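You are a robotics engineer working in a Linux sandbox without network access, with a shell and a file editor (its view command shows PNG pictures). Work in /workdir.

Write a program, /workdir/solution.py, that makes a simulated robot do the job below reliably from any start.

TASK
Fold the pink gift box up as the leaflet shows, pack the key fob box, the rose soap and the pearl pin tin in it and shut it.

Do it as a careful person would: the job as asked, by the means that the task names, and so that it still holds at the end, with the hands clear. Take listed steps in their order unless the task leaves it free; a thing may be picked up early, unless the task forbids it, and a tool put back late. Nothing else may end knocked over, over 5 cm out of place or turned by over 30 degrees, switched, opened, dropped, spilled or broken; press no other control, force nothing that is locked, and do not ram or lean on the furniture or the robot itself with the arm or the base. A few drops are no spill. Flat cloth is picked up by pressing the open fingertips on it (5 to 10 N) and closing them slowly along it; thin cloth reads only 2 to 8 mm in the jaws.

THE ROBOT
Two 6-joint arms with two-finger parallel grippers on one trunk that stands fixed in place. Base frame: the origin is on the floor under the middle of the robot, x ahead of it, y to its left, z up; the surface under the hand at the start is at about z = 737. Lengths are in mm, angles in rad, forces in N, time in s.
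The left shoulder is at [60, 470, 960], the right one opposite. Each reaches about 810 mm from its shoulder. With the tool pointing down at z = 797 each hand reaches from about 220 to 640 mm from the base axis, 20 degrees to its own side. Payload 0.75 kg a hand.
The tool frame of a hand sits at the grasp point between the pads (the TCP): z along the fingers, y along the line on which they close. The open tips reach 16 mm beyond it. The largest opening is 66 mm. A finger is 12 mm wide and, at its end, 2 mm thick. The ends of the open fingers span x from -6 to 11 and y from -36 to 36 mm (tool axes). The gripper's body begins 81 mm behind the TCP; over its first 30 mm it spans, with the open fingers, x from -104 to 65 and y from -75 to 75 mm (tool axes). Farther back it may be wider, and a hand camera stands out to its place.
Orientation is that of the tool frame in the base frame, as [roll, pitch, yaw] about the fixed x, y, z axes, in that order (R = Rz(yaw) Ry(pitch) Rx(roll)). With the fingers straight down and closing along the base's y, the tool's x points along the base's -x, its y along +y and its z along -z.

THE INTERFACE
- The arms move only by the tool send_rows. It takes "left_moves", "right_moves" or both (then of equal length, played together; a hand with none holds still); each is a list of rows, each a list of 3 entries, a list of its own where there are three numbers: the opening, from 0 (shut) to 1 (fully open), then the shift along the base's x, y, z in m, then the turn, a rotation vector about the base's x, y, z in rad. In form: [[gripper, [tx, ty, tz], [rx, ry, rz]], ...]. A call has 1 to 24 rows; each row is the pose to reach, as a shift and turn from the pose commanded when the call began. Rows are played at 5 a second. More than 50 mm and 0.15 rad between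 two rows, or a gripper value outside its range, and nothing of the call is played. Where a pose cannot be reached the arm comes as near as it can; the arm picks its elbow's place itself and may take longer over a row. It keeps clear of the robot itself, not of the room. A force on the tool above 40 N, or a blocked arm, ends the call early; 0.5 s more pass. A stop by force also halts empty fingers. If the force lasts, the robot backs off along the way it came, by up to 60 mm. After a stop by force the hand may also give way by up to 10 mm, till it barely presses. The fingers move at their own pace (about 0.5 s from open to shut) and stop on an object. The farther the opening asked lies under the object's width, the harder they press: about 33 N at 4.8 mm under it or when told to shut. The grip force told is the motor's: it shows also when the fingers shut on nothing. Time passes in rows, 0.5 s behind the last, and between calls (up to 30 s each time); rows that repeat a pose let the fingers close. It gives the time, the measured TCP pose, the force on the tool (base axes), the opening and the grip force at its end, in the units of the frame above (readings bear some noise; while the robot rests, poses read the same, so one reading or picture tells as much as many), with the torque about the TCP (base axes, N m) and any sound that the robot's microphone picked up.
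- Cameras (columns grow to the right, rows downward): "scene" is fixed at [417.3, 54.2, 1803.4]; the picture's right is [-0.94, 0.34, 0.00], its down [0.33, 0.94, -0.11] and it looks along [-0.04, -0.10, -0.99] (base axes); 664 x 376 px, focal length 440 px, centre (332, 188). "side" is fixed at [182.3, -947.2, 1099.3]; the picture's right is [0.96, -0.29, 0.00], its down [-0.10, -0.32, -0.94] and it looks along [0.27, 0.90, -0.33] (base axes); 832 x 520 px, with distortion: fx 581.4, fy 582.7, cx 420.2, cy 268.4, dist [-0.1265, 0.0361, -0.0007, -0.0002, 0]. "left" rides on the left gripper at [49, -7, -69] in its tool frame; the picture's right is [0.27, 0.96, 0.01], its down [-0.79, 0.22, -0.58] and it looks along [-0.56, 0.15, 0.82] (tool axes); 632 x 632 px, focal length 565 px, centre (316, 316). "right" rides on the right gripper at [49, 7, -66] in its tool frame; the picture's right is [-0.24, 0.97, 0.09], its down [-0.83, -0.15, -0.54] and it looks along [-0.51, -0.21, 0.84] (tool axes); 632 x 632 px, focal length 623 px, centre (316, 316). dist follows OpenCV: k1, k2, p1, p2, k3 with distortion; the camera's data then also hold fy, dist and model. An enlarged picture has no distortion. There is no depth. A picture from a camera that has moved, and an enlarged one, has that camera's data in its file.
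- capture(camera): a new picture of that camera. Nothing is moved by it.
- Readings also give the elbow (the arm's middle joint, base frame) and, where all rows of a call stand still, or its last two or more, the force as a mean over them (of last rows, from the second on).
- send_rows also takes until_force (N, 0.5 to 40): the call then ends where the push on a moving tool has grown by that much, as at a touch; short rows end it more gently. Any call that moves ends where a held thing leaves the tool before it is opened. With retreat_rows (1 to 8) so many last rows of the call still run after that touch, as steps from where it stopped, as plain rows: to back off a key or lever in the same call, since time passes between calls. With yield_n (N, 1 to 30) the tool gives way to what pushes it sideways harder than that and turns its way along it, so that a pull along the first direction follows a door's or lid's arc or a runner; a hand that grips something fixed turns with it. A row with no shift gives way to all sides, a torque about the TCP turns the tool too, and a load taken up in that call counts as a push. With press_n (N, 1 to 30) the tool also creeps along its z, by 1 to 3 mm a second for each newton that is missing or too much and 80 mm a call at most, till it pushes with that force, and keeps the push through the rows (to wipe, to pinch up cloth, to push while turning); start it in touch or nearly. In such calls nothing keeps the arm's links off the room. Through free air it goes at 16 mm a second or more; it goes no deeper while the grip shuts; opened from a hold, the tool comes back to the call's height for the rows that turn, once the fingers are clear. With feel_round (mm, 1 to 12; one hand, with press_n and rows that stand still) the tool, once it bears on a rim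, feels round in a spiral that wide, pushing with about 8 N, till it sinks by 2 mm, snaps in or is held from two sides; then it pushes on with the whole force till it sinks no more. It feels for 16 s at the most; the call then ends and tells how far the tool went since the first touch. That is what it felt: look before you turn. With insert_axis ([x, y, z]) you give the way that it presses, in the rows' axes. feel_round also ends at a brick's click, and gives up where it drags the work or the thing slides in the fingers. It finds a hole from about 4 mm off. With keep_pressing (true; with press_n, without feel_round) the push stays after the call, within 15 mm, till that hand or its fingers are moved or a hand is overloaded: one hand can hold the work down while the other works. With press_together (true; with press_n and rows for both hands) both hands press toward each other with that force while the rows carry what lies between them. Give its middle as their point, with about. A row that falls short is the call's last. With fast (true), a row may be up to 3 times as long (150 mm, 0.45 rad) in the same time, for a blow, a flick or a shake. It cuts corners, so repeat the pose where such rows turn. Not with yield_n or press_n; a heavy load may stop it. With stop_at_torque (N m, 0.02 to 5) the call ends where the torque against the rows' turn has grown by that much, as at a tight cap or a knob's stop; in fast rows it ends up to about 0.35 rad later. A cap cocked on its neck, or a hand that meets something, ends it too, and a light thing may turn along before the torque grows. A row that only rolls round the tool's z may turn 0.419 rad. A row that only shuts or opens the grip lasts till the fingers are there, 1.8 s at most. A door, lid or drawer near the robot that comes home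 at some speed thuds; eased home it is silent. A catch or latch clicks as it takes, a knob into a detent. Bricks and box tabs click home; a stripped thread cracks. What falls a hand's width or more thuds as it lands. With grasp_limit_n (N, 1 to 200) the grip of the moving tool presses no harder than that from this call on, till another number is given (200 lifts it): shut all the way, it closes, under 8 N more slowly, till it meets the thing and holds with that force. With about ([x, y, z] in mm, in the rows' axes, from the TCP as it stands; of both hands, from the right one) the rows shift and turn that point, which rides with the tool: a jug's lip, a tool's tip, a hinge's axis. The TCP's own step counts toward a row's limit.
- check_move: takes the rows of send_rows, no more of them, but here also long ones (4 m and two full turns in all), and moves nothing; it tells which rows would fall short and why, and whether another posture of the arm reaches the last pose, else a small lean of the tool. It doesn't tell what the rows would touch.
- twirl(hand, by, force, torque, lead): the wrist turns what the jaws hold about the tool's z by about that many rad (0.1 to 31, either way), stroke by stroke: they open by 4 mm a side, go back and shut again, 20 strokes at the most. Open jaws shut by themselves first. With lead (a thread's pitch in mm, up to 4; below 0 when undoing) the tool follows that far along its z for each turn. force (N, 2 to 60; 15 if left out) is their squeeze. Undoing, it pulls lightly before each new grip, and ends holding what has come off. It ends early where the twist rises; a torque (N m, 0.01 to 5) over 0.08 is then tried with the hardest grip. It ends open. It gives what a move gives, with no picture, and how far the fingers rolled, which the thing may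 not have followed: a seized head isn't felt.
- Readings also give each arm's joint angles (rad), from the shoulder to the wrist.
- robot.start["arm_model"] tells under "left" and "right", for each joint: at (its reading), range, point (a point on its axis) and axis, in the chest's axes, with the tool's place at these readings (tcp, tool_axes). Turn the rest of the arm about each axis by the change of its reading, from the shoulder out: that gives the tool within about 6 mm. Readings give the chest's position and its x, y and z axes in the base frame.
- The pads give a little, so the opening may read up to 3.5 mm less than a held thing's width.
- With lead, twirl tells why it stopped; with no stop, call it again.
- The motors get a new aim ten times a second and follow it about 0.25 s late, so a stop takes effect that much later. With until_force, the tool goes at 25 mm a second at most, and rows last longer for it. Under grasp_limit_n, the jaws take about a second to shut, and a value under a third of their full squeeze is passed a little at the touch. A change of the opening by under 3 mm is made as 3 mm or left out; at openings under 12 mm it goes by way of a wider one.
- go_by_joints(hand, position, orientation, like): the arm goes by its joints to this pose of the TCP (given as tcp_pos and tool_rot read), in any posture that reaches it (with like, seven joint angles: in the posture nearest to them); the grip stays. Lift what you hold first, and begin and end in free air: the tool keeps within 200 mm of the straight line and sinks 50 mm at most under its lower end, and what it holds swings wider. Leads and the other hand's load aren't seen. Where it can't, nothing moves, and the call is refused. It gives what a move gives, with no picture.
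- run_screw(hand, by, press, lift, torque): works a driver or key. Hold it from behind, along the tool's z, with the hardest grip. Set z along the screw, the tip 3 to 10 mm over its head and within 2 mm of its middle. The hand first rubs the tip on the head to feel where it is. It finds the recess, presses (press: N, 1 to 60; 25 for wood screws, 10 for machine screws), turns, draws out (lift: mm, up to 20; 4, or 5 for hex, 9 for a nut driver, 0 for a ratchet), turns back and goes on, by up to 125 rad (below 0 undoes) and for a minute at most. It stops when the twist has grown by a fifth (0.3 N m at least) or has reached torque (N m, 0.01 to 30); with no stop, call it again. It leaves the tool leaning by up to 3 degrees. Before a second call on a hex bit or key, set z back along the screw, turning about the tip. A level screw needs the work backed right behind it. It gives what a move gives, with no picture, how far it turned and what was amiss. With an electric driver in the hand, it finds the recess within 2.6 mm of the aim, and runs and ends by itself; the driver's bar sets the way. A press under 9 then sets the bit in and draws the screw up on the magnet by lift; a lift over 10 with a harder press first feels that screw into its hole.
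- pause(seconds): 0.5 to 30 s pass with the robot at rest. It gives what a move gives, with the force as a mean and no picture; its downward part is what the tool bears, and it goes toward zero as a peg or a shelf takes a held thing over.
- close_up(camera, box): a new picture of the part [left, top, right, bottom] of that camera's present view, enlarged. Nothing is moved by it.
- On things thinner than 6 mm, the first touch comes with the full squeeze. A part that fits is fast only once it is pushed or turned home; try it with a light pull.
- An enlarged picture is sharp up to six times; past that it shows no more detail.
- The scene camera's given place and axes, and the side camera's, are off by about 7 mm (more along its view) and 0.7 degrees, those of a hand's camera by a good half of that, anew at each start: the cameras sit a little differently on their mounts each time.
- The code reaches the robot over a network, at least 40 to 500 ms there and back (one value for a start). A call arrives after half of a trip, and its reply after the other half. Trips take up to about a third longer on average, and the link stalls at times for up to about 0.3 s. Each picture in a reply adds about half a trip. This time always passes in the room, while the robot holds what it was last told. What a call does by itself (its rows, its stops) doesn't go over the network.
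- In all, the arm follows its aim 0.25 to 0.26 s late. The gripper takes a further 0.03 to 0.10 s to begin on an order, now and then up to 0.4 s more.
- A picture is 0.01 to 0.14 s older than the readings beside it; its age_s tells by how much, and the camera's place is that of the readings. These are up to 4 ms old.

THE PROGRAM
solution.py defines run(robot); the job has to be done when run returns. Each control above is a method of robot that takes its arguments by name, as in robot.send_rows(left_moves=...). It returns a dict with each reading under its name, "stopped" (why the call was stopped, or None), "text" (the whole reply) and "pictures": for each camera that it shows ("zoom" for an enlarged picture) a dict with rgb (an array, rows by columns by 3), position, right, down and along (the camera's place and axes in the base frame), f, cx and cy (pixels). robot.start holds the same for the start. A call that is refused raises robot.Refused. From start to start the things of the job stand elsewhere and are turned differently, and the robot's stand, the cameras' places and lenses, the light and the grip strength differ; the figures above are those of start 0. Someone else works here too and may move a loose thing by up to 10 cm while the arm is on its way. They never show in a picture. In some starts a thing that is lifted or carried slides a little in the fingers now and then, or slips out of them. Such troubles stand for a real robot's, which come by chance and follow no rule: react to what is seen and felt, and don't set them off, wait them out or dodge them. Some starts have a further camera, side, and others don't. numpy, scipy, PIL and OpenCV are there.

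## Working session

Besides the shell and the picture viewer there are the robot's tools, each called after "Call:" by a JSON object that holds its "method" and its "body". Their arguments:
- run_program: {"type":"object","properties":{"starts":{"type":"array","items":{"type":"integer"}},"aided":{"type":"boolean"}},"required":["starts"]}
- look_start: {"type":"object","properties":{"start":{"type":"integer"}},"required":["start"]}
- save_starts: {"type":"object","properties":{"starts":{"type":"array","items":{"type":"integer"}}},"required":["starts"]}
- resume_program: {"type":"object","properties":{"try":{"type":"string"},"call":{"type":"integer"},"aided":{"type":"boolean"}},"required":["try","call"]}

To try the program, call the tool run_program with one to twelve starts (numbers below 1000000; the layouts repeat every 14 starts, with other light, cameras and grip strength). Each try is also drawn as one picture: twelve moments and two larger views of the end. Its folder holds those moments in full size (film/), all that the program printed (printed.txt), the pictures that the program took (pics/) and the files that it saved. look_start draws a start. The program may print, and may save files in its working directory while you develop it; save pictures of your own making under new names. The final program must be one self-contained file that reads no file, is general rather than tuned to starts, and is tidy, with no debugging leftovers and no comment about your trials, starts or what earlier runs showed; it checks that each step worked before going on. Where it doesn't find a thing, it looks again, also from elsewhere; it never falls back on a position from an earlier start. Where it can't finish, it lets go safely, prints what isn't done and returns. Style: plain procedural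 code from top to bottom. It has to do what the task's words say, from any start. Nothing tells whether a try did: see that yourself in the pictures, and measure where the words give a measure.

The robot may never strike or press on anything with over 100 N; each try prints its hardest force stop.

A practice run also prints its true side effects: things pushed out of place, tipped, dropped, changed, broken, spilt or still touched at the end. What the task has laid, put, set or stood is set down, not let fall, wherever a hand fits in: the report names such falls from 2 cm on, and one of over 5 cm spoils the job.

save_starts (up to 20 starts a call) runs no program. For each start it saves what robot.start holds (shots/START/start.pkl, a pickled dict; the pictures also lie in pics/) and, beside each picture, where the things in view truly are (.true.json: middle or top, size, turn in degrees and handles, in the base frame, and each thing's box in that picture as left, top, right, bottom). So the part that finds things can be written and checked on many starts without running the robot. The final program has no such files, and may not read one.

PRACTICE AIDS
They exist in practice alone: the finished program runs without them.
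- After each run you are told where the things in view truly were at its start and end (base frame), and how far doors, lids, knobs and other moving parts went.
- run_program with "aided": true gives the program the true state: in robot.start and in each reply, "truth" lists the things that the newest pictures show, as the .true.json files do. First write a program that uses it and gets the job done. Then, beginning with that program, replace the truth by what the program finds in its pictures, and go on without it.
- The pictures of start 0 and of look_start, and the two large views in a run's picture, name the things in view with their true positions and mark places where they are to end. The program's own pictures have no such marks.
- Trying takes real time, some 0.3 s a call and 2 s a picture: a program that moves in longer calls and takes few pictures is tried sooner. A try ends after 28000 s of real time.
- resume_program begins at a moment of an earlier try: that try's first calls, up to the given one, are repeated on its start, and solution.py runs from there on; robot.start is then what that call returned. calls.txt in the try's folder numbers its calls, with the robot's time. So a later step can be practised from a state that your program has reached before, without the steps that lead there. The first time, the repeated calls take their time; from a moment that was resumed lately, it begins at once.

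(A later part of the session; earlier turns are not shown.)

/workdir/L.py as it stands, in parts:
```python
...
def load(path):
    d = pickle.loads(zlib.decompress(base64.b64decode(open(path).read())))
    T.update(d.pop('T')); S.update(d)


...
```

```bash
cd /workdir && cat src/h_pack.py src/i_shut.py src/z_dev.py exp/m1.py
```

```text
# ---------------------------------------------------------------- moving the gifts

# For each gift: its place in the box (toward the robot, toward the lid) and the ways it may lie there.
PLACES = {FOB: (34, 4, (90, 270)), SOAP: (-36, -24, (0, 180)), TIN: (-32, 40, (90, 270))}
# Points on the outside of a hand, from its fingertips in the tool's axes: fingers, rail, cameras, wrist.
HULL = np.array([(x, side * (28 + 0.4 * d), -d) for d in range(6, 96, 6) for x in (5 + 0.18 * d, -5 - 0.42 * d) for side in (1, -1)] +
                [(x, y, -d) for x in (-35, 25) for y in range(-75, 76, 25) for d in (95, 125)] +
                [(x, y, -d) for x, d in ((62, 85), (62, 105), (-65, 110), (-95, 110), (-120, 125), (-120, 155)) for y in (-25, 0, 25)] +
                [(x, y, -d) for x in (-40, 30) for y in (-35, 35) for d in (160, 200, 240)])


def room(tip, R, panels=PANELS):
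    """How near a hand in this pose comes to these panels of the box."""
    points = tip + HULL @ R.T
    gaps = []
    for name in panels:
        axes, low, high = S['bounds'][name]
        gaps.append(np.maximum(0, np.maximum(low - points @ axes, points @ axes - high)))
    return np.linalg.norm(gaps, axis=2).min()


def carry_path(name, stops, first, spin):
    """Poses that take a gift, level and low, through these places; it rises where the tray's walls stand."""
    far = np.r_[0, np.cumsum(np.linalg.norm(np.diff(stops, axis=0), axis=1))] + np.linspace(0, 1e-3, len(stops))
    path = []
    for t in np.linspace(0, 1, 4 + int(far[-1] / 25)):
        place = np.array([np.interp(t * far[-1], far, values) for values in np.transpose(stops)])
        outside = np.linalg.norm(np.maximum(0, np.abs(in_box(place)[:2]) - 88)) - RADII[name]
        place[2] = S['pose'][2] + (74 if outside < 35 and S['angle']['front'] > 45 else 36)
        path.append((place, turn(Z, t * spin) @ first))
    return path


def plan_carry(gift, place, yaws):
    """The hand and the path that take a gift to a place with the least strain and clear of the box, or None."""
    name, start = gift['name'], gift['place']
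    S['bounds'] = {panel: (R, (faces @ R).min((0, 1)), (faces @ R).max((0, 1))) for panel, (R, faces) in folded(S['pose'], S['angle']).items()}
    choices = []
    for h in HANDS:
        for yaw in np.arange(0, 360, 20) if name == TIN else gift['yaw'] + np.array([0, 180]):
            for tilt in range(-40, 41, 10):
                first = frame(-Z, turn(Z, yaw) @ X) @ turn(Y, tilt)
                picking = max(strain(h, start + z * Z, first) for z in (5, 90))
                for spin in [(last - yaw) % 360 - back for last in yaws for back in (0, 360) if picking < 1.15]:
                    last = turn(Z, spin) @ first
                    worst = max(picking, *[strain(h, place + z * Z, last) for z in (5, 75)])
                    rolls = np.array([tip_joints(h, start, first)[5], tip_joints(h, place, last)[5]])
                    if worst < 1.15 and abs(spin) < 200:
                        cost = 2 * worst**2 + abs(tilt) / 60 + np.abs(rolls).max() / 10 + abs(spin) / 900
                        choices.append((cost, h, first, spin))
    detours = [np.array([x, y, start[2]]) for x in range(240, 660, 45) for y in range(-400, 401, 50)]
    detours.sort(key=lambda p: np.linalg.norm(p - start) + np.linalg.norm(p - place))
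    lid = ['lid', 'flap', ('wing', 1), ('wing', -1)]
    for cost, h, first, spin in sorted(choices, key=lambda c: c[0]):
        if min(room(start + 4 * Z, first), room(place + 4 * Z, turn(Z, spin) @ first)) < 2:
            continue
        for via in [[]] + [[p] for p in detours[:70]]:
            path = carry_path(name, [start, *via, place], first, spin)
            if all(strain(h, *pose) < 1.15 and room(*pose, lid) > 22 for pose in path):
                if np.abs(np.diff([tip_joints(h, *pose) for pose in path], axis=0)).max() < 2:
                    print('   plan', name, h, 'cost %.2f tilt %.0f spin %.0f' % (cost, np.degrees(np.arcsin(first[2, 0])), spin), via)  # DEV
                    return cost, h, path
    return None


def pick(h, gift, R):
    """Look at a gift from close by, and take it if it still lies there. Tells whether the hand holds it."""
    hover(h, gift['place'] + 20 * R[:, 0] - 80 * R[:, 2], R, 1, height=0)
    seen = spot_gift(hand_view(h), gift['name'], gift['place'], 30)
    gift_note(seen, gift)  # DEV
    if not seen or np.linalg.norm(seen['place'] - gift['place']) > 22:
        return False
    spin = 0 if gift['name'] == TIN else (seen['yaw'] - gift['yaw'] + 90) % 180 - 90
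    if abs(spin) > 15:
        return False
    tip = seen['place'] + (4 + 5 * abs(R[2, 0]) + CARD * in_tray(seen['place'])) * Z
    move(h, to(tip + 26 * Z, turn(Z, spin) @ R))
    move(h, tip + 20 * Z)
    push(h, tip, rest=2)
    if tip_now(h)[2] > tip[2] + 8:
        return False
    push(h, to(grip=0), rest=6, grasp_limit_n=14)
    tr('held' + G(h), h)  # DEV
    return abs(width(h) - SIZES[gift['name']][1]) < 9


def carry(gift, h, path):
    """Take a gift along a path and set it down. Tells whether it stayed in the fingers."""
    arrived = False
    if pick(h, gift, path[0][1]):
        held, (place, R) = width(h), path[-1]
        place = np.r_[place[:2], S['pose'][2] + 4 + 5 * abs(R[2, 0]) + CARD * in_tray(place)]
        move(h, *[to(*pose) for pose in path], speed=120)
        if width(h) > held - 5:
            move(h, place + 24 * Z, speed=80)
            push(h, place - Z, to(force=-2 * Z), speed=30)
        tr('down' + G(h), h)  # DEV
        arrived = width(h) > held - 5
        push(h, to(grip=min(1, (held + 9) / OPENING)), to(), to(), path[-1][0], speed=100, grasp_limit_n=200)
        move(h, *[to(tip + 15 * Z, R) for tip, R in path[::-1]])
    else:
        let_go(h, 1, 40)
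    park(h)
    return arrived


def free_places(gift, outlines):
    """Places on the bare table that lie clear of these outlines: first those that are near and easy to reach."""
    step, corner, radius = 4, np.array([150, -560]), RADII[gift['name']]
    picture = from_above(scene_view(), corner, (160, 280), step, S['pose'][2])
    red, light = tones(picture, S['table']['scene'])
    blue = cv2.blur(np.float32(tones(picture[..., ::-1], S['table']['scene'][::-1])[0] > 0.15), (15, 15))
    bare, clear = np.uint8((red < 0.07) & (light > -0.7) & (light < 0.2)), np.ones(red.shape, np.uint8)

    def cells(points):
        return ((points[..., :2] - corner) / step)[..., ::-1].round().astype(np.int32)
    cv2.circle(bare, cells(gift['place']).tolist(), (radius + 12) // step, 1, -1)
    for outline in outlines:
        cv2.fillPoly(clear, [cells(outline)], 0)
    for name in set(GIFTS) - {gift['name']}:
        cv2.circle(clear, cells(S['gifts'][name]['place']).tolist(), (RADII[name] + 8) // step, 0, -1)
    gaps = [step * cv2.distanceTransform(mask, cv2.DIST_L2, 5) - radius for mask in (cv2.medianBlur(bare, 3), clear)]
    choices = []
    for cell in 3 * np.argwhere(((gaps[0] > 8) & (gaps[1] > 14))[::3, ::3]):
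        place = np.r_[corner + step * cell, S['pose'][2]]
        reach = min(np.linalg.norm((place - SHOULDER[h])[:2]) + extra for h, extra in zip(roles(), (0, 60)))
        if place[0] > 300:
            choices.append((np.linalg.norm(place - gift['place']) + 3 * max(0, reach - 490) + 150 * blue[tuple(cell)], place))
    return [place for _, place in sorted(choices, key=lambda c: c[0])]


def set_aside(gift, outlines):
    """Take a gift to a free place on the table; one that no hand can grip is drawn nearer by its top."""
    places = free = [p for p in free_places(gift, outlines) if np.linalg.norm(p - gift['place']) > 25]
    if not free:
        raise RuntimeError('there is no room to set the %s aside' % gift['name'])
    while places:
        if plan := plan_carry(gift, places[0], gift['yaw'] + np.arange(0, 360, 30)):
            return carry(gift, *plan[1:])
        places = [p for p in places if np.linalg.norm(p - places[0]) > 35]
    h = min(HANDS, key=lambda h: np.linalg.norm(gift['place'] - SHOULDER[h]))
    step = min(free, key=lambda p: np.linalg.norm(p - gift['place'] + 90 * heading(h, p))) - gift['place']
    hold_down(h, gift['place'] + TALL * Z, cross(Z, heading(h, gift['place'])), 4, 0.25)
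    push(h, to(aim(h)[0] + step * min(1, 110 / np.linalg.norm(step)), force=-4 * Z))
    let_go(h, 0.25)
    park(h)


def clear_room(poses):
    """Set those gifts aside that lie where the blank is to be slid and folded."""
    outlines = [np.float32(at(*BLANK.T, pose=pose)[:, :2]) for pose in poses]

    def depth(name):
        return RADII[name] + max(cv2.pointPolygonTest(outline, S['gifts'][name]['place'][:2].tolist(), True) for outline in outlines)
    for _ in range(8):
        in_the_way = [name for name in GIFTS if depth(name) > 0]
        if not in_the_way:
            return
        name = min(in_the_way, key=depth)
        set_aside(S['gifts'][name], outlines)
        find_gift(name)
    raise RuntimeError('the gifts are still in the way')


def packed(name):
    """Whether the scene camera sees a gift at its place in the box."""
    x, y, _ = PLACES[name]
    gift = spot_gift(scene_view([at(0, 0) + 120 * d for d in (X, -X, Y, -Y)]), name, at(x * near_side(), y), 14)
    gift_note(gift)  # DEV
    if gift:
        S['gifts'][name] = gift
    return bool(gift)


def plan_packing(name):
    x, y, yaws = PLACES[name]
    return plan_carry(S['gifts'][name], at(x * near_side(), y), S['pose'][3] + np.array(yaws))


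def packing_station():
    """Where the box should stand for the hands that will bring the gifts."""
    here, choices = S['pose'], []
    for y in (25, 0, -30):
        S['pose'] = station(360, y)
        choices.append((sum((plan_packing(name) or [4])[0] for name in GIFTS), S['pose']))
    S['pose'] = here
    return min(choices, key=lambda c: c[0])[1]


def pack(name):
    for _ in range(7):
        look()
        gift = find_gift(name)
        plan = plan_packing(name)
        if not plan:
            set_aside(gift, [at(*np.transpose(strip(150, -150, 260)))])
        elif carry(gift, *plan[1:]) and packed(name):
            return
    raise RuntimeError('the %s could not be put in the box' % name)

# ---------------------------------------------------------------- shutting

def leaning(degrees):
    """Axes of fingers that close along the box and lean toward the lid's side by so much."""
    return frame(-way(0, *polar(1, 90 - degrees)), way(1, 0))


def on_lid(back, lid, s):
    return [81.7, 1.5] + polar(52.9, back) + polar(s, back + lid) + polar(2.5, back + lid - 90)


def on_flap(gape, flap, r=28):
    return [81.7, 54.4] + polar(152.6, 180 - gape) + polar(r, 180 - gape + flap) + polar(2.5, 90 - gape + flap)


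def shut_lid():
    """One hand swings the lid over the tray, the other folds its flap in behind the front wall."""
    front, rear = roles()
    back, lid, flap = [S['angle'][name] for name in LID]

    def behind(back, lid, lean, gap, away=0):
        return at(0, *on_lid(back, lid, 45) + polar(gap / 2, -lean) + [away, 0]), leaning(lean), gap / OPENING
    poses = [behind(back, lid, 45, 30, 45)] + [behind(*row) for row in steps((back, lid, 45, 30), (70, 33, 45, 50), (88, 45, 42, 64), (90, 65, 35, 52))]
    poses += [behind(90, 68, 33, 51), behind(90, 76, 26, 49)]
    change = easiest(rear, [p[:2] for p in poses])
    path = [to(p, R @ change, grip) for p, R, grip in poses]
    stop = at(0, -85, 32)
    change = easiest(front, [(stop, leaning(-45)), (at(0, -85, 120), leaning(-28)), (at(0, -55, 56), leaning(-10))])
    hover(front, at(0, -100, 32), leaning(-45) @ change, 0, height=60)
    move(front, at(0, -100, 32), stop)
    hover(rear, path[0][0] + way(0, 45), *path[0][1:3], height=160)
    move(rear, path[0][0] + way(0, 45, 80), path[0])
    tr('behind', rear)  # DEV
    push(rear, *path[1:7], speed=80)
    tr('half', rear)  # DEV
    push(rear, *path[7:-2], speed=60)
    tr('over', rear, front)  # DEV
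    above = at(0, *on_flap(25, flap))
    move(front, at(0, -130, 45), to(at(0, -135, 130), leaning(-28) @ change), above + 25 * Z)
    tr('above', rear, front)  # DEV
    move(front, above + 12 * Z)
    push(front, *[at(0, *on_flap(*row)) for row in steps((27, flap), (25, flap + 8), (24, 80))], speed=40)
    for angle in (92, 102, 106, 106):
        together(40, HANDS, **{front: [at(0, *on_flap(23.5, angle))], rear: [path[-3]]})
        tr('folded', rear, front)  # DEV
    together(25, **{front: [at(0, *on_flap(*row)) for row in ((19, 106), (13.5, 102))], rear: path[-2:]})
    tr('tucked', rear, front)  # DEV
    relax(front)
    relax(rear)
    together(60, **{front: [at(0, -90, 70), to(at(0, -85, 115), leaning(-15) @ change), at(0, -52, 110)], rear: [to()]})
    tr('released', rear, front)  # DEV
    for z in (75, 62, 57, 56, 56):
        insist(front, at(0, -55, z), speed=40)
    relax(front)
    tr('pressed', rear, front)  # DEV
    together(100, **{front: [at(0, -70, 130)], rear: [aim(rear)[0] + way(0, 30, 70)]})
    S['angle'].update(back=90, lid=90, flap=90)

# ---------------------------------------------------------------- DEV helpers
import time, pickle, base64, zlib, re
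np.set_printoptions(suppress=True, precision=1, linewidth=170)
T = {}
SPENT = {}
SHORT = {'left side': 'Ls', 'right side': 'Rs', 'left front ear': 'Lfe', 'right front ear': 'Rfe', 'left back ear': 'Lbe', 'right back ear': 'Rbe',
         'front wall': 'fw', 'wall top': 'top', 'inner wall': 'in', 'back wall': 'bw', 'lid': 'lid', 'left lid wing': 'Lw', 'right lid wing': 'Rw', 'lid flap': 'flap'}


class Spy:
    def __init__(self, robot, n=0):
        self.r = robot; self.n = n; self.start = robot.start; self.Refused = robot.Refused; self.eat(robot.start)
    def eat(self, r):
        if r.get('truth') is not None:
            T['fresh'] = set()
            for x in r['truth']:
                k = x['name'].replace('pink gift box ', ''); T[k] = x; T['fresh'].add(k)
        for l in r.get('text', '').split('\n'):
            if l and not re.match(r'(time|left_|right_|chest|left joints|right joints)', l) and 'pictures' in r and not r['pictures']: print('   [%d] %s' % (self.n, l[:200]))
    def __getattr__(self, k):
        def f(**kw):
            self.n += 1
            t = time.time(); r = getattr(self.r, k)(**kw); self.eat(r); SPENT[k] = SPENT.get(k, 0) + time.time() - t
            return r
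        return f


def true_pose():
    b = T['pink gift box']
    t0, e0 = S['t0'], S['e0']
    sp = turn(Z, e0[3] - t0[3])
    return np.r_[(e0[:3] + sp @ (np.array(b['centre']) - t0[:3]))[:2], e0[2], b['yaw'] + e0[3] - t0[3]]


def local(p):
    return (p - S['pose'][:3]) @ turn(Z, S['pose'][3])


def tr(tag='', *hands):
    s = ''
    if 'pink gift box' in T:
        told = T.setdefault('told', {})
        news = [k for k in SHORT if k in T and abs(T[k]['now'] - told.get(k, 0)) >= 2]
        s = ' '.join('%s=%.0f' % (SHORT[k], T[k]['now']) for k in news); told.update({k: T[k]['now'] for k in news})
        if 't0' in S:
            p = true_pose(); s += ' box%s %.0f t%s' % (local(p[:3])[:2].round(0), (p[3] - S['pose'][3] + 180) % 360 - 180, T['pink gift box']['tilt'])
    for h in hands:
        s += ' | %s %s e%s F%s' % (h[0], local(tip_now(h)), local(tip_now(h)) - local(aim(h)[0]), (np.array(S['reply'][h + '_contact_force']) @ turn(Z, S['pose'][3])).round(0))
    print('[%d]' % S['robot'].n, tag, s)


def save(name):
    d = {k: v for k, v in S.items() if k not in ('robot', 'reply')}
    d['T'] = T; d['n'] = S['robot'].n
    d['reply'] = {k: v for k, v in S['reply'].items() if k != 'pictures'}
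    open(name + '.state', 'w').write(base64.b64encode(zlib.compress(pickle.dumps(d))).decode())
    print('SAVED', name, 'call', d['n'])


def restore(robot):
    d = pickle.loads(zlib.decompress(base64.b64decode(STATE)))
    T.update(d.pop('T')); S.update(d); S['robot'] = Spy(robot, d['n'])
    S.setdefault('free bias', dict(S['bias']))
    S.setdefault('goal', {h: tip_pose(h, S['aim'][h]) + (np.zeros(3),) for h in HANDS})


def dev_begin(robot):
    robot = Spy(robot)
    begin(robot)
    w = view_of(robot.start, 'scene'); w['rgb'] = np.zeros(w['rgb'].shape, np.uint8); S['whole'] = w
    if 'side' in robot.start['pictures']:
        w = view_of(robot.start, 'side'); w['rgb'] = None; w['hidden'] = None; S['sidecam'] = w
    return robot


def mark_truth():
    if 'pink gift box' in T:
        b = T['pink gift box']
        S['t0'], S['e0'] = np.r_[b['centre'], b['yaw']], S['pose'].copy()
        print('pose', S['pose'], 'true', S['t0'], b['foot_top_z'])


def side(p=None, r=130):
    p = at(0, 0, 40) if p is None else p
    v = S['sidecam']; uv = project(v, p); w = r * v['f'] / np.linalg.norm(p - v['place'])
    S['robot'].close_up(camera='side', box=[int(max(0, uv[0] - w * 1.6)), int(max(0, uv[1] - w)), int(min(832, uv[0] + w * 1.6)), int(min(520, uv[1] + w))])


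def top(p=None, r=130):
    p = at(0, 0, 40) if p is None else p
    scene_view([p + r * d for d in (X, -X, Y, -Y)])


def load(path):
    d = pickle.loads(zlib.decompress(base64.b64decode(open(path).read())))
    T.update(d.pop('T')); S.update(d)


def qs(h, p, R):
    print('   q', h, np.degrees(tip_joints(h, p, R)).round(0), 'strain %.2f' % strain(h, p, R))


def G(h):
    return ' %.1f/%.0f' % (S['reply'][h + '_gripper_width'], S['reply'][h + '_grasp_force'])


def prologue(robot):
    robot = dev_begin(robot)
    S['scene'] = np.zeros(6)
    park(*HANDS)
    S['pose'], view = find_blank(737)
    calibrate(S['pose'], view)
    x, f, n = S.pop('debug'); print(n, np.abs(f).max())
    mark_truth(); save('cal')



def peek(h, p, r=20):
    v = hand_view(h); uv = project(v, p); w = max(52, r * v['f'] / np.linalg.norm(p - v['place']))
    uv = np.clip(uv, w, 631 - w)
    S['robot'].close_up(camera=h, box=[int(uv[0] - w), int(uv[1] - w), int(uv[0] + w), int(uv[1] + w)])



def gift_note(g, before=None):
    if g is None:
        print('   gift none'); return
    s = '   %s score %.2f at %s fit %s' % (g['name'], g['score'], g['place'][:2].round(), g['fit'][1:3].round())
    if before is not None: s += ' moved %s %.0f' % ((g['place'] - before['place'])[:2], (g['yaw'] - before['yaw'] + 90) % 180 - 90)
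    print(s)


KEYS = {'right side': ('side', 1), 'left side': ('side', -1), 'right front ear': ('ear', 1, -1), 'left front ear': ('ear', -1, -1), 'right back ear': ('ear', 1, 1), 'left back ear': ('ear', -1, 1), 'front wall': 'front', 'wall top': 'top', 'inner wall': 'inner', 'back wall': 'back', 'lid': 'lid', 'lid flap': 'flap', 'right lid wing': ('wing', 1), 'left lid wing': ('wing', -1)}
plain_look = look


def look(*panels):
    before = S['pose']
    try:
        plain_look(*panels)
    finally:
        s = '[%d] LOOK %s moved %s' % (S['robot'].n, np.delete(S['pose'], 2).round(), np.delete(S['pose'] - before, 2).round())
        if 't0' in S:
            e = S['pose'] - true_pose(); e[3] = (e[3] + 180) % 360 - 180; s += ' err %s' % np.delete(e, 2).round()
        for k, v in KEYS.items():
            if v in panels: s += ' %s %.0f' % (SHORT[k], S['angle'][v]) + ('(%s%.0f)' % ('' if k in T['fresh'] else '~', T[k]['now']) if k in T else '')
        print(re.sub(r'\.(?=[ \]])', '', s))

def stages():
    def repeat(job, panels, done):
        for _ in range(3):
            if done(): return
            job(); park(*HANDS); look(*panels)
        if not done(): raise RuntimeError('not done')
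    A = lambda: S['angle']
    def s_cal():
        park(*HANDS)
        S['pose'], view = find_blank(737)
        S['table']['scene'] = table_colour(view['rgb'])
        calibrate(S['pose'], view)
        x, f, n = S.pop('debug'); print(n, np.abs(f).max()); mark_truth()
    def s_slide():
        for name in (SOAP, TIN, FOB): find_gift(name)
        look()
        slide_blank(station(392, np.clip(S['pose'][1] * near_side(), -30, -10)))
    def s_shut():
        look(*LID); shut_lid(); park(*HANDS); S['robot'].pause(seconds=3); look('back', 'lid')
    return [('cal', s_cal), ('slid', s_slide),
            ('lifted', lambda: repeat(lift_sides, SIDES, lambda: min(A()[s] for s in SIDES) >= 45)),
            ('sides', lambda: repeat(square_sides, SIDES + EARS, lambda: min(A()[s] for s in SIDES) >= 87)),
            ('ears', lambda: repeat(fold_ears, SIDES + EARS, lambda: min(A()[s] for s in EARS) >= 78)),
            ('front', lock_front), ('lid', crease_lid), ('packed', lambda: [pack(n) for n in GIFTS]), ('shut', s_shut)]


def run(robot):
    import traceback
    if 'STATE' in globals(): restore(robot)
    else: dev_begin(robot); S['done'] = []
    try:
        for name, job in stages():
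            if name not in S['done']:
                job(); S['done'].append(name); save(name)
                if name == globals().get('LAST'): break
    except Exception as e:
        tr('FAILED', *HANDS); print([(f.name, f.lineno) for f in traceback.extract_tb(e.__traceback__)][2:], repr(e)); top(r=250)
        if 'sidecam' in S: side(r=200)
    print('END', S['done'][-1:], {k: round(v) for k, v in SPENT.items()}, round(time.process_time())); print(' ' * 3000, '.')
```

```bash
cd /workdir && cat log.sh && for r in 071_start18 071_start7 071_start1; do echo == $r; tail -n 14 runs/$r/printed.txt | cut -c1-330; done; ls runs | tail -12; nproc
```

```text
#!/bin/bash
# log.sh RUN_startS [from-pattern] [cols]
sed -n "/${2:-.}/,\$p" runs/$1/printed.txt | grep -v '^-----' | sed -E 's/ +/ /g; s/\[ /[/g; s/\.([] ])/\1/g; s/-0([] ])/0\1/g; s/ box\[0 0\] 0 t0//; s/ t0//' | cut -c1-${3:-200}
== 071_start18
[132] LOOK [364 -24 180] moved [-0 -1 -0] err [-0  0  0]
[145] pressed 161 154 Ls=62 Rs=157 Rfe=-55 Rbe=-55 box[-0. -1.] 1 t0 | r [43.7 23.2 22.7] e[-0.2 -1.8  3.9] F[11. 11. 26.]
[160] pressed 169 157 Ls=162 Rs=89 Lfe=-70 Rfe=-28 Lbe=-70 Rbe=-28 box[-0. -1.] 1 t0 | r [-44.3  22.   19.1] e[-2.5 -3.   6.4] F[-8. -5. 27.]
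[165] LOOK [364 -23 180] moved [0 1 0] err [ 0  1 -1] Rs 89(~89) Ls 92(~92) Rfe -27(~-28) Lfe -34(~-34) Rbe -28(~-28) Lbe -36(~-34)
SAVED sides call 165
[174] LOOK [371 -10 180] moved [ 6 -5 -0] err [ 0  1 -0]
[180] twisted 1.8/33 Ls=91 Lfe=-34 Rfe=158 Lbe=-34 bw=-3 lid=3 box[0. 1.] 0 t0 | l [ 72.8 -41.5  37.4] e[-2.6  2.6  2.4] F[-2.  4. -3.]
[187] twisted 2.8/33 Ls=94 Lfe=155 Rfe=84 bw=-5 box[0. 1.] 0 t1 | l [-69.  -44.   32.8] e[ 6.3  0.1 -2.2] F[  9. -12.   4.]
   [188] stops so far: 1, the hardest at 40 N
   [188] stopped in row 10 (right hand): the force on the tool passed its limit at 40 N (the readings are from after the stop); the commanded pose is now the measured one
[188] FAILED Ls=91 Lfe=119 box[ 2. -0.] 0 t1 | l [-52.1 -61.6  33.7] e[0. 0. 0.] F[ 5. -6. -1.] | r [  1.5 129.    4.6] e[0. 0. 0.] F[2. 2. 3.]
[('repeat', 1681), ('fold_ears', 983), ('fold_ear', 908), ('push', 234), ('drive', 194)] RuntimeError('a move was stopped: stopped in row 10 (right hand): the force on the tool passed its limit at 40 N (the readings are from after the stop); the commanded pose is now the measured one')
END ['sides'] {'send_rows': 298, 'capture': 7, 'close_up': 6} 8
                                                                                                                                                                                                                                                                                                                                          
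== 071_start7
[68] down 47.2/13  box[-0. -0.] 0 t0 | r [-266.4  -19.1    9.7] e[ 1.  -0.5  3.5] F[1. 2. 7.]
   rose soap score 1.00 at [ 577. -280.] fit [9. 3.]
   plan key fob box left cost 0.08 tilt 0 spin 0 []
   key fob box score 0.88 at [384.  87.] fit [8. 2.] moved [1.5 0. ] 0
[82] held 44.9/12  box[-0. -0.] 0 t0 | l [  63.7 -281.6    1.4] e[ 2.5 -0.  -2.6] F[ 2. -1.  1.]
[85] down 44.9/12  box[-0. -0.] 0 t0 | l [  20.3 -470.3    1.4] e[ 2.2  0.4 -1.6] F[6. 0. 4.]
   key fob box score 0.87 at [496. 244.] fit [5. 3.]
[97] LOOK [ 329 -196  157] moved [0 0 0] err [-1  0 -0]
   [99] stops so far: 1, the hardest at 57 N
   [99] stopped in row 8 (right hand): the force on the tool passed its limit at 57 N (the readings are from after the stop); the commanded pose is now the measured one
[99] FAILED  box[  2. -20.] 3 t0 | l [  11.4 -178.7    8.4] e[0. 0. 0.] F[ 6. -4.  2.] | r [ -7.6 159.    2.8] e[0. 0. 0.] F[-1. -3.  2.]
[('slide_blank', 800), ('draw_to', 779), ('together', 295), ('drive', 194)] RuntimeError('a move was stopped: stopped in row 8 (right hand): the force on the tool passed its limit at 57 N (the readings are from after the stop); the commanded pose is now the measured one')
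END ['cal'] {'send_rows': 89, 'capture': 10, 'close_up': 4} 5
                                                                                                                                                                                                                                                                                                                                          
== 071_start1
[164] rocked 42 50.0/12 Ls=44 box[-1.  1.] -1 t0 | r [-110.8   52.6   20.8] e[-6.7  7.6  1.1] F[ 2.  5. 22.]
[173] rocked 42 46.2/13 Ls=62 box[-1.  2.] -1 t0 | r [-107.9   49.1   19.7] e[-2.2  4.1  1.3] F[ 1.  2. 14.]
[176] pinch 2.0/33 Ls=88 box[1. 2.] -2 t0 | r [-87.9  50.3   4. ] e[-8.5  5.3 -0.2] F[-10.  -5.   6.]
[183] LOOK [376 -18 182] moved [ 1 -2 -0] err [-1  0  0] Rs 64(~62) Ls 63(~63)
[185] LOOK [376 -19 182] moved [ 0 -0 -0] err [-1  0  0] Rs 63(~62) Ls 62(~63)
SAVED lifted call 185
[190] LOOK [376 -18 182] moved [ 0  0 -0] err [-1  0  0]
[203] pressed 161 151 Ls=63 Rs=149 Rfe=-29 Rbe=-28 box[-2. -0.] 1 t0 | r [43.9 22.3 25.3] e[ 0.1 -2.7  6.5] F[15. 14. 27.]
   [215] stops so far: 1, the hardest at 43 N
   [215] stopped in row 3 (right hand): the force on the tool passed its limit at 43 N (the readings are from after the stop); the commanded pose is now the measured one
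[215] FAILED Ls=148 Rs=86 Lfe=-30 Rfe=-10 Lbe=-30 Rbe=-10 box[-2. -1.] 1 t0 | l [   1.7 -117.4    3.5] e[0. 0. 0.] F[-0. -1.  4.] | r [-48.5  23.4  31.2] e[0. 0. 0.] F[2. 4. 9.]
[('repeat', 1681), ('square_sides', 967), ('press_over', 928), ('insist', 229), ('drive', 194)] RuntimeError('a move was stopped: stopped in row 3 (right hand): the force on the tool passed its limit at 43 N (the readings are from after the stop); the commanded pose is now the measured one')
END ['lifted'] {'send_rows': 344, 'capture': 13, 'close_up': 12} 9
                                                                                                                                                                                                                                                                                                                                          
064_start4
065_start4
066_start4
068_start0
068_start4
069_start18
070_start14
070_start18
071_start1
071_start18
071_start7
071_start9
2
```

```bash
cd /workdir && cat t6.py t5.py; ./log.sh 071_start9 | cut -c1-220
```

```text
from L import *
load('runs/071_start9/lid.state')
for y in (25,0,-30,-60):
  S['pose']=station(360,y); plan_packing(FOB)
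  for name in GIFTS:
    x,yy,yaws=PLACES[name]; p=at(x*near_side(),yy)
    out=[]
    for yaw in yaws:
        for tilt in range(-30,31,10):
            R=frame(-Z,turn(Z,yaw+S['pose'][3])@X)@turn(Y,tilt)
            st=max(strain('left',p+z*Z,R) for z in (5,75))
            if st<1.15: out.append('%d/%d s%.1f r%.0f/%.0f'%(yaw,tilt,st,room(p+4*Z,R),room(p+74*Z,R,['lid','flap',('wing',1),('wing',-1)])))
    print(y,name,out)
print(S['angle'])
import L
from L import *
import json,glob,time,sys
class Rb: pass
for s in [int(a) for a in sys.argv[1:]]:
    tt={}
    for f in glob.glob('shots/%d/pics/*.true.json'%s):
        for t in json.load(open(f))['things']: tt[t['name']]=t
    r=Rb(); r.start=pickle.load(open('shots/%d/start.pkl'%s,'rb')); begin(r)
    v=view_of(r.start,'scene'); S['table']={'scene':table_colour(v['rgb'])}; L.scene_view=lambda *a:v; v['rgb'][cv2.dilate(np.uint8(v['rgb'].max(2)<0.6*S['table']['scene'][1]),disc(9))>0]=S['table']['scene']
    b=tt['pink gift box']; S['pose']=np.r_[b['centre'][:2],737,b['yaw']]; S['angle']={k:0 for k in PANELS}
    S['gifts']={g:dict(name=g,place=np.r_[tt[g]['centre'][:2],737],yaw=tt[g]['yaw']) for g in GIFTS}
    m=near_side(); st=lambda x,y: np.array([x,y*m,737,90+90*m])
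    goal=st(392,np.clip(S['pose'][1]*m,-35,-10)); d=goal-S['pose']; d[3]=(d[3]+180)%360-180
    poses=[S['pose']+t*d for t in np.linspace(0,1,8)]+[st(365,0)]
    def fake(gift,h,path):
        R=path[-1][1]; S['gifts'][gift['name']]=dict(gift,place=np.r_[path[-1][0][:2],737],yaw=np.degrees(np.arctan2(R[1,1],R[0,1]))+90); print('     ',gift['place'][:2],'->',path[-1][0][:2])
    L.carry=fake; L.find_gift=lambda n:0
    print('start',s); t0=time.time()
    try: clear_room(poses)
    except RuntimeError as e: print(e); continue
    S['pose']=st(360,30*m); S['angle']={k:90 for k in PANELS}; S['angle'].update(base=0,back=35,lid=25,flap=49)
    for g in GIFTS:
        x,y,yaws=PLACES[g]
        if not plan_carry(S['gifts'][g],at(x*m,y),S['pose'][3]+np.array(yaws)): 
            print('HOP'); set_aside(S['gifts'][g], [at(*np.transpose(strip(150, -150, 260)))])
            if not plan_carry(S['gifts'][g],at(x*m,y),S['pose'][3]+np.array(yaws)): print('NO PLAN',g)
        S['gifts'][g]['place']=at(x*m,y)
    print('   %.1fs'%(time.time()-t0))
{'left': (4, 2), 'right': (5, 2)} 0.8503034894229018
pose [407.6 -93.9 735.2 17 ] true [404 -90 733 17] [732.0, 735.0]
SAVED cal call 31
 rose soap score 1.12 at [394 350] fit [8 4]
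 pearl pin tin score 0.99 at [271 402] fit [2 3]
 no key fob box score 0.35
 key fob box score 0.70 at [484 354] fit [-6 -2]
[39] LOOK [408 -94 17] moved [0 0 0] err [0 0 0]
 plan key fob box left cost 0.03 tilt 0 spin 0 []
 key fob box score 0.72 at [484 353] fit [0 -2] moved [0.4 -0.9] 0
[46] held 40.3/13 | l [201.7 405.3 3 ] e[-1.8 -0.4 -1 ] F[-4 1 4]
[49] down 40.3/12 | l [222.7 462.2 3.1] e[-0.1 1 0.1] F[0 0 5]
 key fob box score 0.71 at [487 415] fit [-6 -2]
 plan rose soap left cost 0.30 tilt 10 spin 30 []
 rose soap score 0.92 at [392 345] fit [9 6] moved [-1.2 -4.5] -0
[62] held 48.2/12 | l [113.1 424.7 3.6] e[-0.7 0 -1.3] F[0 0 4]
[65] down 48.2/13 | l [110.4 508.6 3.4] e[-1.1 0.8 -0.5] F[0 0 9]
 rose soap score 1.10 at [365 430] fit [9 5]
[77] LOOK [408 -95 17] moved [0 0 0] err [0 -1 0]
[86] LOOK [397 -3 3] moved [5 -13 3] err [0 -1 0]
[91] LOOK [397 -3 3] moved [0 0 0] err [0 0 0]
[99] LOOK [393 9 1] moved [1 -1 1] err [1 0 0]
SAVED slid call 99
[104] LOOK [394 9 1] moved [0 1 0] err [1 0 0]
[113] rocked 25 39.6/0 Ls=5 box[-1 0] 0 | l [-98.5 30.3 14 ] e[5.4 0.3 -1.3] F[-3 6 18]
[122] rocked 42 49.9/13 Ls=49 box[0 -2] 0 | l [-100.9 28.7 23.2] e[-9.3 -1.3 3.4] F[-13 17 32]
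[131] rocked 42 44.2/13 Ls=67 box[0 -2] 0 | l [-98.4 29 21.8] e[-2.5 -1 3.8] F[-8 11 23]
[134] pinch 1.9/33 Ls=88 box[0 -2] 0 | l [-83.8 29.1 5.2] e[-13.9 -0.9 1 ] F[-10 11 18]
[141] LOOK [395 7 1] moved [2 -2 0] err [1 0 0] Rs 3(~0) Ls 63(~62)
[150] LOOK [371 21 -2] moved [6 1 -2] err [1 1 0]
[161] rocked 42 49.7/12 Ls=62 Rs=44 box[-1 -1] 0 | l [105.3 48.1 23.2] e[6.9 3.1 3.6] F[3 0 22]
[170] rocked 42 46.1/13 Rs=62 box[-1 0] 1 | l [103.4 48.2 21.7] e[1.7 3.2 3.3] F[0 2 16]
[173] pinch 1.9/33 Rs=87 box[-3 0] 1 | l [85.8 48.2 6.5] e[9.6 3.2 2.3] F[10 -7 8]
[180] LOOK [373 22 -2] moved [2 1 0] err [0 -1 0] Rs 63(~62) Ls 63(~62)
[182] LOOK [373 22 -2] moved [0 0 0] err [1 0 0] Rs 63(~62) Ls 63(~62)
SAVED lifted call 182
[187] LOOK [373 23 -2] moved [0 1 0] err [1 1 -1]
[201] pressed 165 151 Rs=159 Rfe=-60 Rbe=-60 box[-2 -1] 1 | l [47.1 23.7 23.1] e[4.4 -1.3 7.2] F[5 2 30]
[214] pressed 161 151 Ls=152 Rs=91 Lfe=-37 Rfe=-34 Lbe=-35 Rbe=-34 box[3 -2] -1 | l [-43.7 21.2 25.5] e[0.1 -3.8 6.7] F[-15 8 28]
[219] LOOK [377 20 -3] moved [3 -2 -1] err [1 0 -1] Rs 91(~91) Ls 88(~88) Rfe -34(~-34) Lfe -17(~-17) Rbe -34(~-34) Lbe -16(~-17)
SAVED sides call 219
[227] LOOK [367 2 0] moved [2 -3 0] err [1 0 -1]
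[232] twisted 2.4/33 Ls=88 Lfe=-17 Rfe=155 Lbe=-17 bw=-6 lid=4 box[-1 -1] 1 t1 | r [69.7 -43.2 31.9] e[-5.6 0.9 -3.1] F[-7 -7 0]
[239] twisted 1.9/33 Ls=90 Lfe=155 Rfe=85 bw=0 lid=0 box[0 -2] 1 | r [-68.8 -48.2 35.2] e[6.6 -4.2 0.2] F[2 1 0]
[245] LOOK [367 0 0] moved [1 -2 0] err [1 0 -1] Rs 92(~92) Ls 89(~88) Rfe 85(~85) Lfe 86(~85) Rbe -34(~-34) Lbe -16(~-17)
[250] LOOK [368 1 0] moved [1 1 0] err [0 0 -1]
[255] twisted 2.6/33 Ls=88 Lfe=85 Rbe=156 fw=-4 top=3 box[-1 1] 1 t1 | l [70.9 43.4 33.6] e[-4.5 -0.7 -1.4] F[-7 7 2]
[262] twisted 1.9/33 Lbe=155 Rbe=85 fw=0 box[-1 1] 1 | l [-70.4 47.8 35 ] e[4.9 3.7 0 ] F[2 -4 0]
[268] LOOK [368 3 1] moved [0 2 0] err [1 0 0] Rs 92(~92) Ls 90(~88) Rfe 84(~85) Lfe 85(~85) Rbe 84(~85) Lbe 84(~85)
[270] LOOK [368 3 0] moved [0 0 0] err [1 0 0] Rs 92(~92) Ls 89(~88) Rfe 84(~85) Lfe 85(~85) Rbe 84(~85) Lbe 84(~85)
SAVED ears call 270
[274] LOOK [369 3 1] moved [0 0 0] err [1 0 0]
[284] rocked 42 52.3/12 Lfe=106 Lbe=85 in=44 | r [0.6 -154 22 ] e[0.6 -2 1.4] F[-13 -14 26]
[293] rocked 42 44.4/11 Lfe=104 in=66 | r [0.8 -153.1 20.3] e[0.8 -4.9 2 ] F[-11 -16 23]
[296] pinch 2.4/33 Lfe=85 in=86 | r [0.9 -140.5 3.7] e[0.9 -10.6 0 ] F[-9 -15 20]
[299] lifted fw=51 top=11 in=40 box[3 1] 1 t1 | r [4.1 -115 55.5] e[4.1 -8.4 -1.2] F[-4 -10 1]
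[302] LOOK [372 4 1] moved [3 1 1] err [1 0 -1] fw 23(~23) in 47(~51)
[314] rolled 20.4/1[5.2 4.5 -12.2] Lfe=90 Rfe=90 fw=90 top=30 in=131 box[-1 -1] 1 | r [-4.4 -74.2 23.3] e[-4.4 1.8 0.8] F[-3 -2 4]
[316] pinched 7.9/33 top=58 in=121 box[-1 -1] 1 | r [-3.9 -78.5 21.5] e[-3.9 -0.2 1.5] F[-3 -4 18]
 [333] heard: click, click
[333] click 2 9.1/7 top=81 in=100 box[3 1] 2 t1 | l [-67.2 -76.7 59 ] e[2.8 -1.9 5 ] F[0 5 29]
SAVED front call 337
[338] LOOK [377 6 1] moved [6 2 0] err [2 1 0]
[345] LOOK [362 -38 0] moved [2 2 0] err [1 0 0]
[352] pinch 1.9/32 lid=11 flap=-4 box[0 0] -1 t1 | l [2.8 266.8 135.7] e[2.8 2.7 1.7] F[1 0 2]
[354] up box[0 -1] -1 t1 | l [2.3 49.8 231.2] e[2.3 -0.6 6.4] F[-4 10 -3]
[355] lid lid=45 flap=2 box[0 -1] -1 | l [2.5 73.1 217.3] e[2.5 -1.4 11.7] F[0 0 4]
[359] LOOK [362 -38 -1] moved [0 0 -1] err [1 1 0] bw 41(40) lid 23(23)
[366] LOOK [352 23 1] moved [0 5 1] err [2 2 0]
[373] twisted 4.1/33 bw=40 lid=16 Rw=154 flap=-17 box[0 -2] -1 t1 | l [53.9 171.8 149 ] e[4.3 2 -0.7] F[6 -5 -3]
[380] LOOK [352 22 0] moved [1 -1 0] err [2 0 0] bw 43(40) lid 19(22) Rw 87(~88)
[389] twisted 5.3/33 lid=21 Lw=151 Rw=88 flap=-19 box[-2 -1] 1 | l [-53.3 175.5 146 ] e[-3.7 2.7 -2.9] F[-4 5 6]
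[396] LOOK [352 22 1] moved [0 0 0] err [2 1 0] bw 44(40) lid 13(18) Lw 89(~87)
[399] pinch 1.9/33 lid=19 Lw=87 flap=-4 box[-2 -1] 0 | l [-0.1 213.5 181.5] e[-0.1 -2.2 -0.2] F[0 0 1]
[401] flap 1.9/33 flap=90 box[-3 0] 0 | l [-0.7 236.7 133.8] e[-0.7 -1.2 1 ] F[-1 4 1]
[405] LOOK [351 22 1] moved [-1 0 0] err [2 0 0] bw 41(38) lid 18(22) flap 49(~49)
[412] LOOK [359 -24 0] moved [-1 1 0] err [1 2 -1]
SAVED lid call 414
[415] LOOK [359 -24 0] moved [0 -1 0] err [1 2 -1]
 key fob box score 0.72 at [487 415] fit [-6 -1]
 plan key fob box left cost 0.02 tilt 0 spin 0 []
 key fob box score 0.71 at [487 413] fit [0 -2] moved [-0.4 -2.1] 0
[424] held 40.3/12 bw=36 lid=22 flap=49 box[-1 -2] 1 | l [128.3 436.2 3.3] e[-1.2 -0.5 -0.7] F[-5 0 4]
[427] down 40.3/12 box[-1 -2] 1 | l [115.6 400.2 2.8] e[-1 0.4 -0.2] F[0 0 5]
[431] LOOK [359 -24 0] moved [0 0 0] err [1 2 -1]
 no key fob box score 0.36
 key fob box score 0.70 at [475 378] fit [-6 -2]
 plan key fob box left cost 0.03 tilt 0 spin 0 []
 key fob box score 0.68 at [475 377] fit [-2 -2] moved [0.6 -1.4] 0
[441] held 40.3/12 box[-1 -2] 1 | l [119.2 401 4.7] e[1.2 0.6 0.7] F[-4 0 2]
[444] down 40.3/13 box[-1 -2] 1 | l [105.5 375 4.3] e[0.7 -0.9 1.3] F[0 1 7]
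[448] LOOK [359 -24 0] moved [0 0 0] err [1 2 -1]
 no key fob box score 0.35
 key fob box score 0.70 at [461 352] fit [-6 -2]
 plan key fob box left cost 0.04 tilt 0 spin 0 []
 key fob box score 0.72 at [461 351] fit [0 -2] moved [0.3 -1.2] 0
[458] held 40.3/12 box[-1 -2] 1 | l [103.9 375.5 2.7] e[0.2 0.8 -1.3] F[1 0 3]
[461] down 40.3/12 box[-1 -2] 1 | l [91.6 351.5 2.6] e[-1.2 -0.4 -0.4] F[0 -1 2]
[465] LOOK [359 -24 0] moved [0 0 0] err [1 2 -1]
 key fob box score 0.71 at [449 329] fit [-6 -2]
 plan key fob box left cost 0.04 tilt 0 spin 0 []
 key fob box score 0.70 at [449 328] fit [-1 -2] moved [0.1 -0.7] 0
[474] held 40.3/13 box[-1 -2] 1 | l [89.3 350.6 2.4] e[-2.3 -1.3 -1.6] F[-4 0 3]
[477] down 40.3/12 box[-1 -2] 1 | l [78.3 328.1 2.3] e[-2.3 0.1 -0.7] F[-3 1 6]
[481] LOOK [359 -24 0] moved [0 0 0] err [1 2 -1]
 no key fob box score 0.35
 no key fob box score 0.34
 key fob box score 0.71 at [438 305] fit [-6 -2]
 plan key fob box left cost 0.04 tilt 0 spin 0 []
 key fob box score 0.67 at [438 305] fit [-1 -2] moved [0.7 -0.4] 0
[492] held 40.3/13 box[-1 -2] 1 | l [80.2 329.9 4.1] e[-0.7 1.3 0.1] F[-1 1 6]
[495] down 40.3/14 box[-1 -2] 1 | l [104.8 340.5 4 ] e[0 0.6 1 ] F[-1 1 13]
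[499] LOOK [359 -24 0] moved [0 0 0] err [1 1 -1]
 no key fob box score 0.34
 key fob box score 0.71 at [461 317] fit [-6 -2]
 plan key fob box left cost 0.04 tilt 0 spin 0 []
 key fob box score 0.68 at [462 317] fit [-1 -2] moved [0.4 -0.7] 0
[509] held 40.3/13 box[-1 -1] 1 | l [105.5 340.3 2.9] e[0.3 -0.2 -1.1] F[0 0 2]
[512] down 40.3/12 box[-1 -1] 1 | l [106.2 388.8 3.1] e[0.2 1.1 0.1] F[0 0 4]
[516] LOOK [359 -24 0] moved [0 0 0] err [1 1 -1]
 no key fob box score 0.36
 no key fob box score 0.34
 key fob box score 0.70 at [462 366] fit [-6 -2]
 plan key fob box left cost 0.03 tilt 0 spin 0 []
 key fob box score 0.71 at [462 365] fit [0 -2] moved [0.3 -1.5] -0
[527] held 40.3/12 box[-1 -1] 1 | l [106.1 388.7 4.1] e[0.5 0.1 0.1] F[0 -1 1]
[530] down 40.3/12 box[-1 -1] 1 | l [105.1 351.8 3.9] e[0 -0.1 0.9] F[-1 0 11]
[533] FAILED box[-1 -1] 1 | l [-65.5 645 316.8] e[-0.2 0.3 2 ] F[4 1 0] | r [-69.9 -598.6 320 ] e[1.9 -3.4 5.3] F[5 -2 2]
[('pack', 1469)] RuntimeError('the key fob box could not be put in the box')
END ['lid'] {'send_rows': 982, 'capture': 29, 'close_up': 34} 45
 .
```

```bash
cd /workdir && grep -h "heard" runs/*/printed.txt | sed -E 's/.*heard/heard/' | cut -c1-60 | sort | uniq -c; grep -h "stopped in\|stopped:" runs/*/printed.txt | sed -E 's/[0-9]+/N/g' | cut -c1-190 | sort | uniq -c | sort -rn | head -20; ls runs/071_start9; ls runs/071_start9/film | head -20
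```

```text
      3 heard: click, click
     11     raise RuntimeError('a move was stopped: %s' % (stopped or 'out of reach'))
     10    [N] stopped in row N (right hand): the held thing left the tool; the commanded pose is now the measured one
      9    [N] stopped in row N (right hand): the force on the tool passed its limit at N N (the readings are from after the stop); the commanded pose is now the measured one
      6 RuntimeError: a move was stopped: stopped in row N (right hand): the force on the tool passed its limit at N N (the readings are from after the stop); the commanded pose is now the measured 
      5 RuntimeError: a move was stopped: out of reach
      4     raise RuntimeError('a move was stopped: %s' % (S['reply']['stopped'] or 'out of reach'))
      3 RuntimeError: a move was stopped: stopped in row N (left hand): the force on the tool passed its limit at N N (the readings are from after the stop); the commanded pose is now the measured o
      3    [N] stopped in row N (left hand): the force on the tool passed its limit at N N (the readings are from after the stop); the commanded pose is now the measured one
      2 [('repeat', N), ('fold_ears', N), ('fold_ear', N), ('push', N), ('drive', N)] RuntimeError('a move was stopped: out of reach')
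      2     raise RuntimeError('a move was stopped: %s' % S['reply']['stopped'])
      1 [('slide_blank', N), ('draw_to', N), ('together', N), ('drive', N)] RuntimeError('a move was stopped: stopped in row N (right hand): the force on the tool passed its limit at N N (the readin
      1 [('repeat', N), ('square_sides', N), ('press_over', N), ('insist', N), ('drive', N)] RuntimeError('a move was stopped: stopped in row N (right hand): the force on the tool passed its limit a
      1 [('repeat', N), ('fold_ears', N), ('fold_ear', N), ('push', N), ('drive', N)] RuntimeError('a move was stopped: stopped in row N (right hand): the force on the tool passed its limit at N N (
      1 RuntimeError: a move was stopped: stopped in row N (right hand): the held thing left the tool; the commanded pose is now the measured one
      1 RuntimeError: a move was stopped: stopped in row N (left hand): the force on the tool passed its limit at N N (the readings are from after the stop) (hand on the other arm); the commanded po
      1 RuntimeError: a move was stopped: stopped in row N (left hand): the arm was blocked (forearm on something outside); the commanded pose is now the measured one
      1    [N] stopped in row N (left hand): the force on the tool passed its limit at N N (the readings are from after the stop) (hand on the other arm); the commanded pose is now the measured one
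      1    [N] stopped in row N (left hand): the arm was blocked (forearm on something outside); the commanded pose is now the measured one
cal.state
calls.txt
ears.state
film
film.png
front.state
lid.state
lifted.state
pics
printed.txt
sides.state
slid.state
solution.py
00_0s.png
01_72s.png
02_104s.png
03_195s.png
04_304s.png
05_525s.png
06_656s.png
07_899s.png
08_1000s.png
09_1093s.png
10_1127s.png
11_1188s.png
```

```bash
cd /workdir && cat lay.py; python3 - <<'E'
import json,glob
for s in range(14):
    tt={}
    for f in glob.glob('shots/%d/pics/*.true.json'%s):
        for t in json.load(open(f))['things']: tt[t['name']]=t
    print(s,' | '.join('%s %s%s'%(k[:10],[round(v) for v in t.get('centre',t.get('top',[0,0]))[:2]], ('y%d'%t['yaw'] if 'yaw' in t else '')+(str(t.get('size')) if s==0 else '')) for k,t in tt.items() if not k.startswith('pink gift box ')))
E
```

```text
from L import *
import json
ims=[]
for s in range(14):
    st=pickle.load(open('shots/%d/start.pkl'%s,'rb'))
    v=view_of(st,'scene')
    step=2.5;corner=(100,-750)
    im=from_above(v,corner,(300,500),step,737)[::-1,::-1].astype(np.uint8).copy()
    px=lambda x,y:(int(499-(y-corner[1])/step),int(299-(x-corner[0])/step))
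    pose=np.array([400,-50,737,180]) if s!=9 else np.array([400,50,737,0])
    cv2.polylines(im,[np.array([px(*p[:2]) for p in at(*BLANK.T,pose=pose)])],True,(255,255,0),1)
    cv2.line(im,px(180,-750),px(180,500),(255,0,0),1)
    for t in json.load(open('shots/%d/pics/000_scene.true.json'%s))['things']:
        if 'gift' not in t['name']: cv2.circle(im,px(*t['centre'][:2]),14,(0,255,255),1)
    cv2.putText(im,str(s),(5,22),0,.8,(255,255,0),2)
    ims.append(im)
ims+=[0*im]*2
cv2.imwrite('v/a.png',np.vstack([np.hstack(ims[i:i+4]) for i in range(0,16,4)])[...,::-1])
0 pink gift  [371, -136]y165[173.0, 163.0, 3.0] | key fob bo [333, 129]y-150[88.0, 47.0, 20.0] | rose soap [409, 252]y127[75.0, 49.0, 20.0] | pearl pin  [434, 153]y-42[52.0, 52.0, 18.0]
1 pink gift  [478, -113]y180 | key fob bo [354, 151]y136 | rose soap [444, 217]y-172 | pearl pin  [528, 192]y138
2 pink gift  [387, -42]y152 | key fob bo [602, 343]y-88 | rose soap [484, 272]y171 | pearl pin  [412, 308]y148
3 pink gift  [395, -35]y170 | key fob bo [388, 256]y-134 | rose soap [569, 128]y-1 | pearl pin  [581, 265]y-14
4 pink gift  [395, -13]y-179 | key fob bo [404, 385]y174 | rose soap [523, 276]y-164 | pearl pin  [251, 241]y58
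5 pink gift  [409, -80]y147 | key fob bo [277, 271]y112 | rose soap [412, 236]y-78 | pearl pin  [502, 215]y73
6 pink gift  [419, -78]y161 | key fob bo [519, 209]y58 | rose soap [421, 330]y118 | pearl pin  [294, 162]y143
7 pink gift  [326, -194]y157 | key fob bo [377, 89]y172 | rose soap [537, -26]y16 | pearl pin  [529, -186]y82 | box leafle [521, -542]y-131
8 pink gift  [423, -93]y-143 | key fob bo [589, 160]y51 | rose soap [327, 167]y11 | pearl pin  [529, 56]y-84
9 pink gift  [404, -90]y17 | key fob bo [476, 358]y-176 | rose soap [387, 352]y-89 | pearl pin  [265, 401]y35
10 pink gift  [401, -68]y150 | key fob bo [507, 230]y-21 | rose soap [295, 312]y125 | pearl pin  [400, 308]y67
11 pink gift  [351, -132]y-169 | key fob bo [556, 201]y-82 | rose soap [275, 159]y-108 | pearl pin  [547, -18]y-163
12 pink gift  [404, -80]y-169 | key fob bo [408, 305]y-142 | rose soap [515, 251]y94 | pearl pin  [687, 258]y76
13 pink gift  [465, -59]y-176 | key fob bo [577, 200]y102 | rose soap [476, 221]y178 | pearl pin  [267, 47]y-42
```

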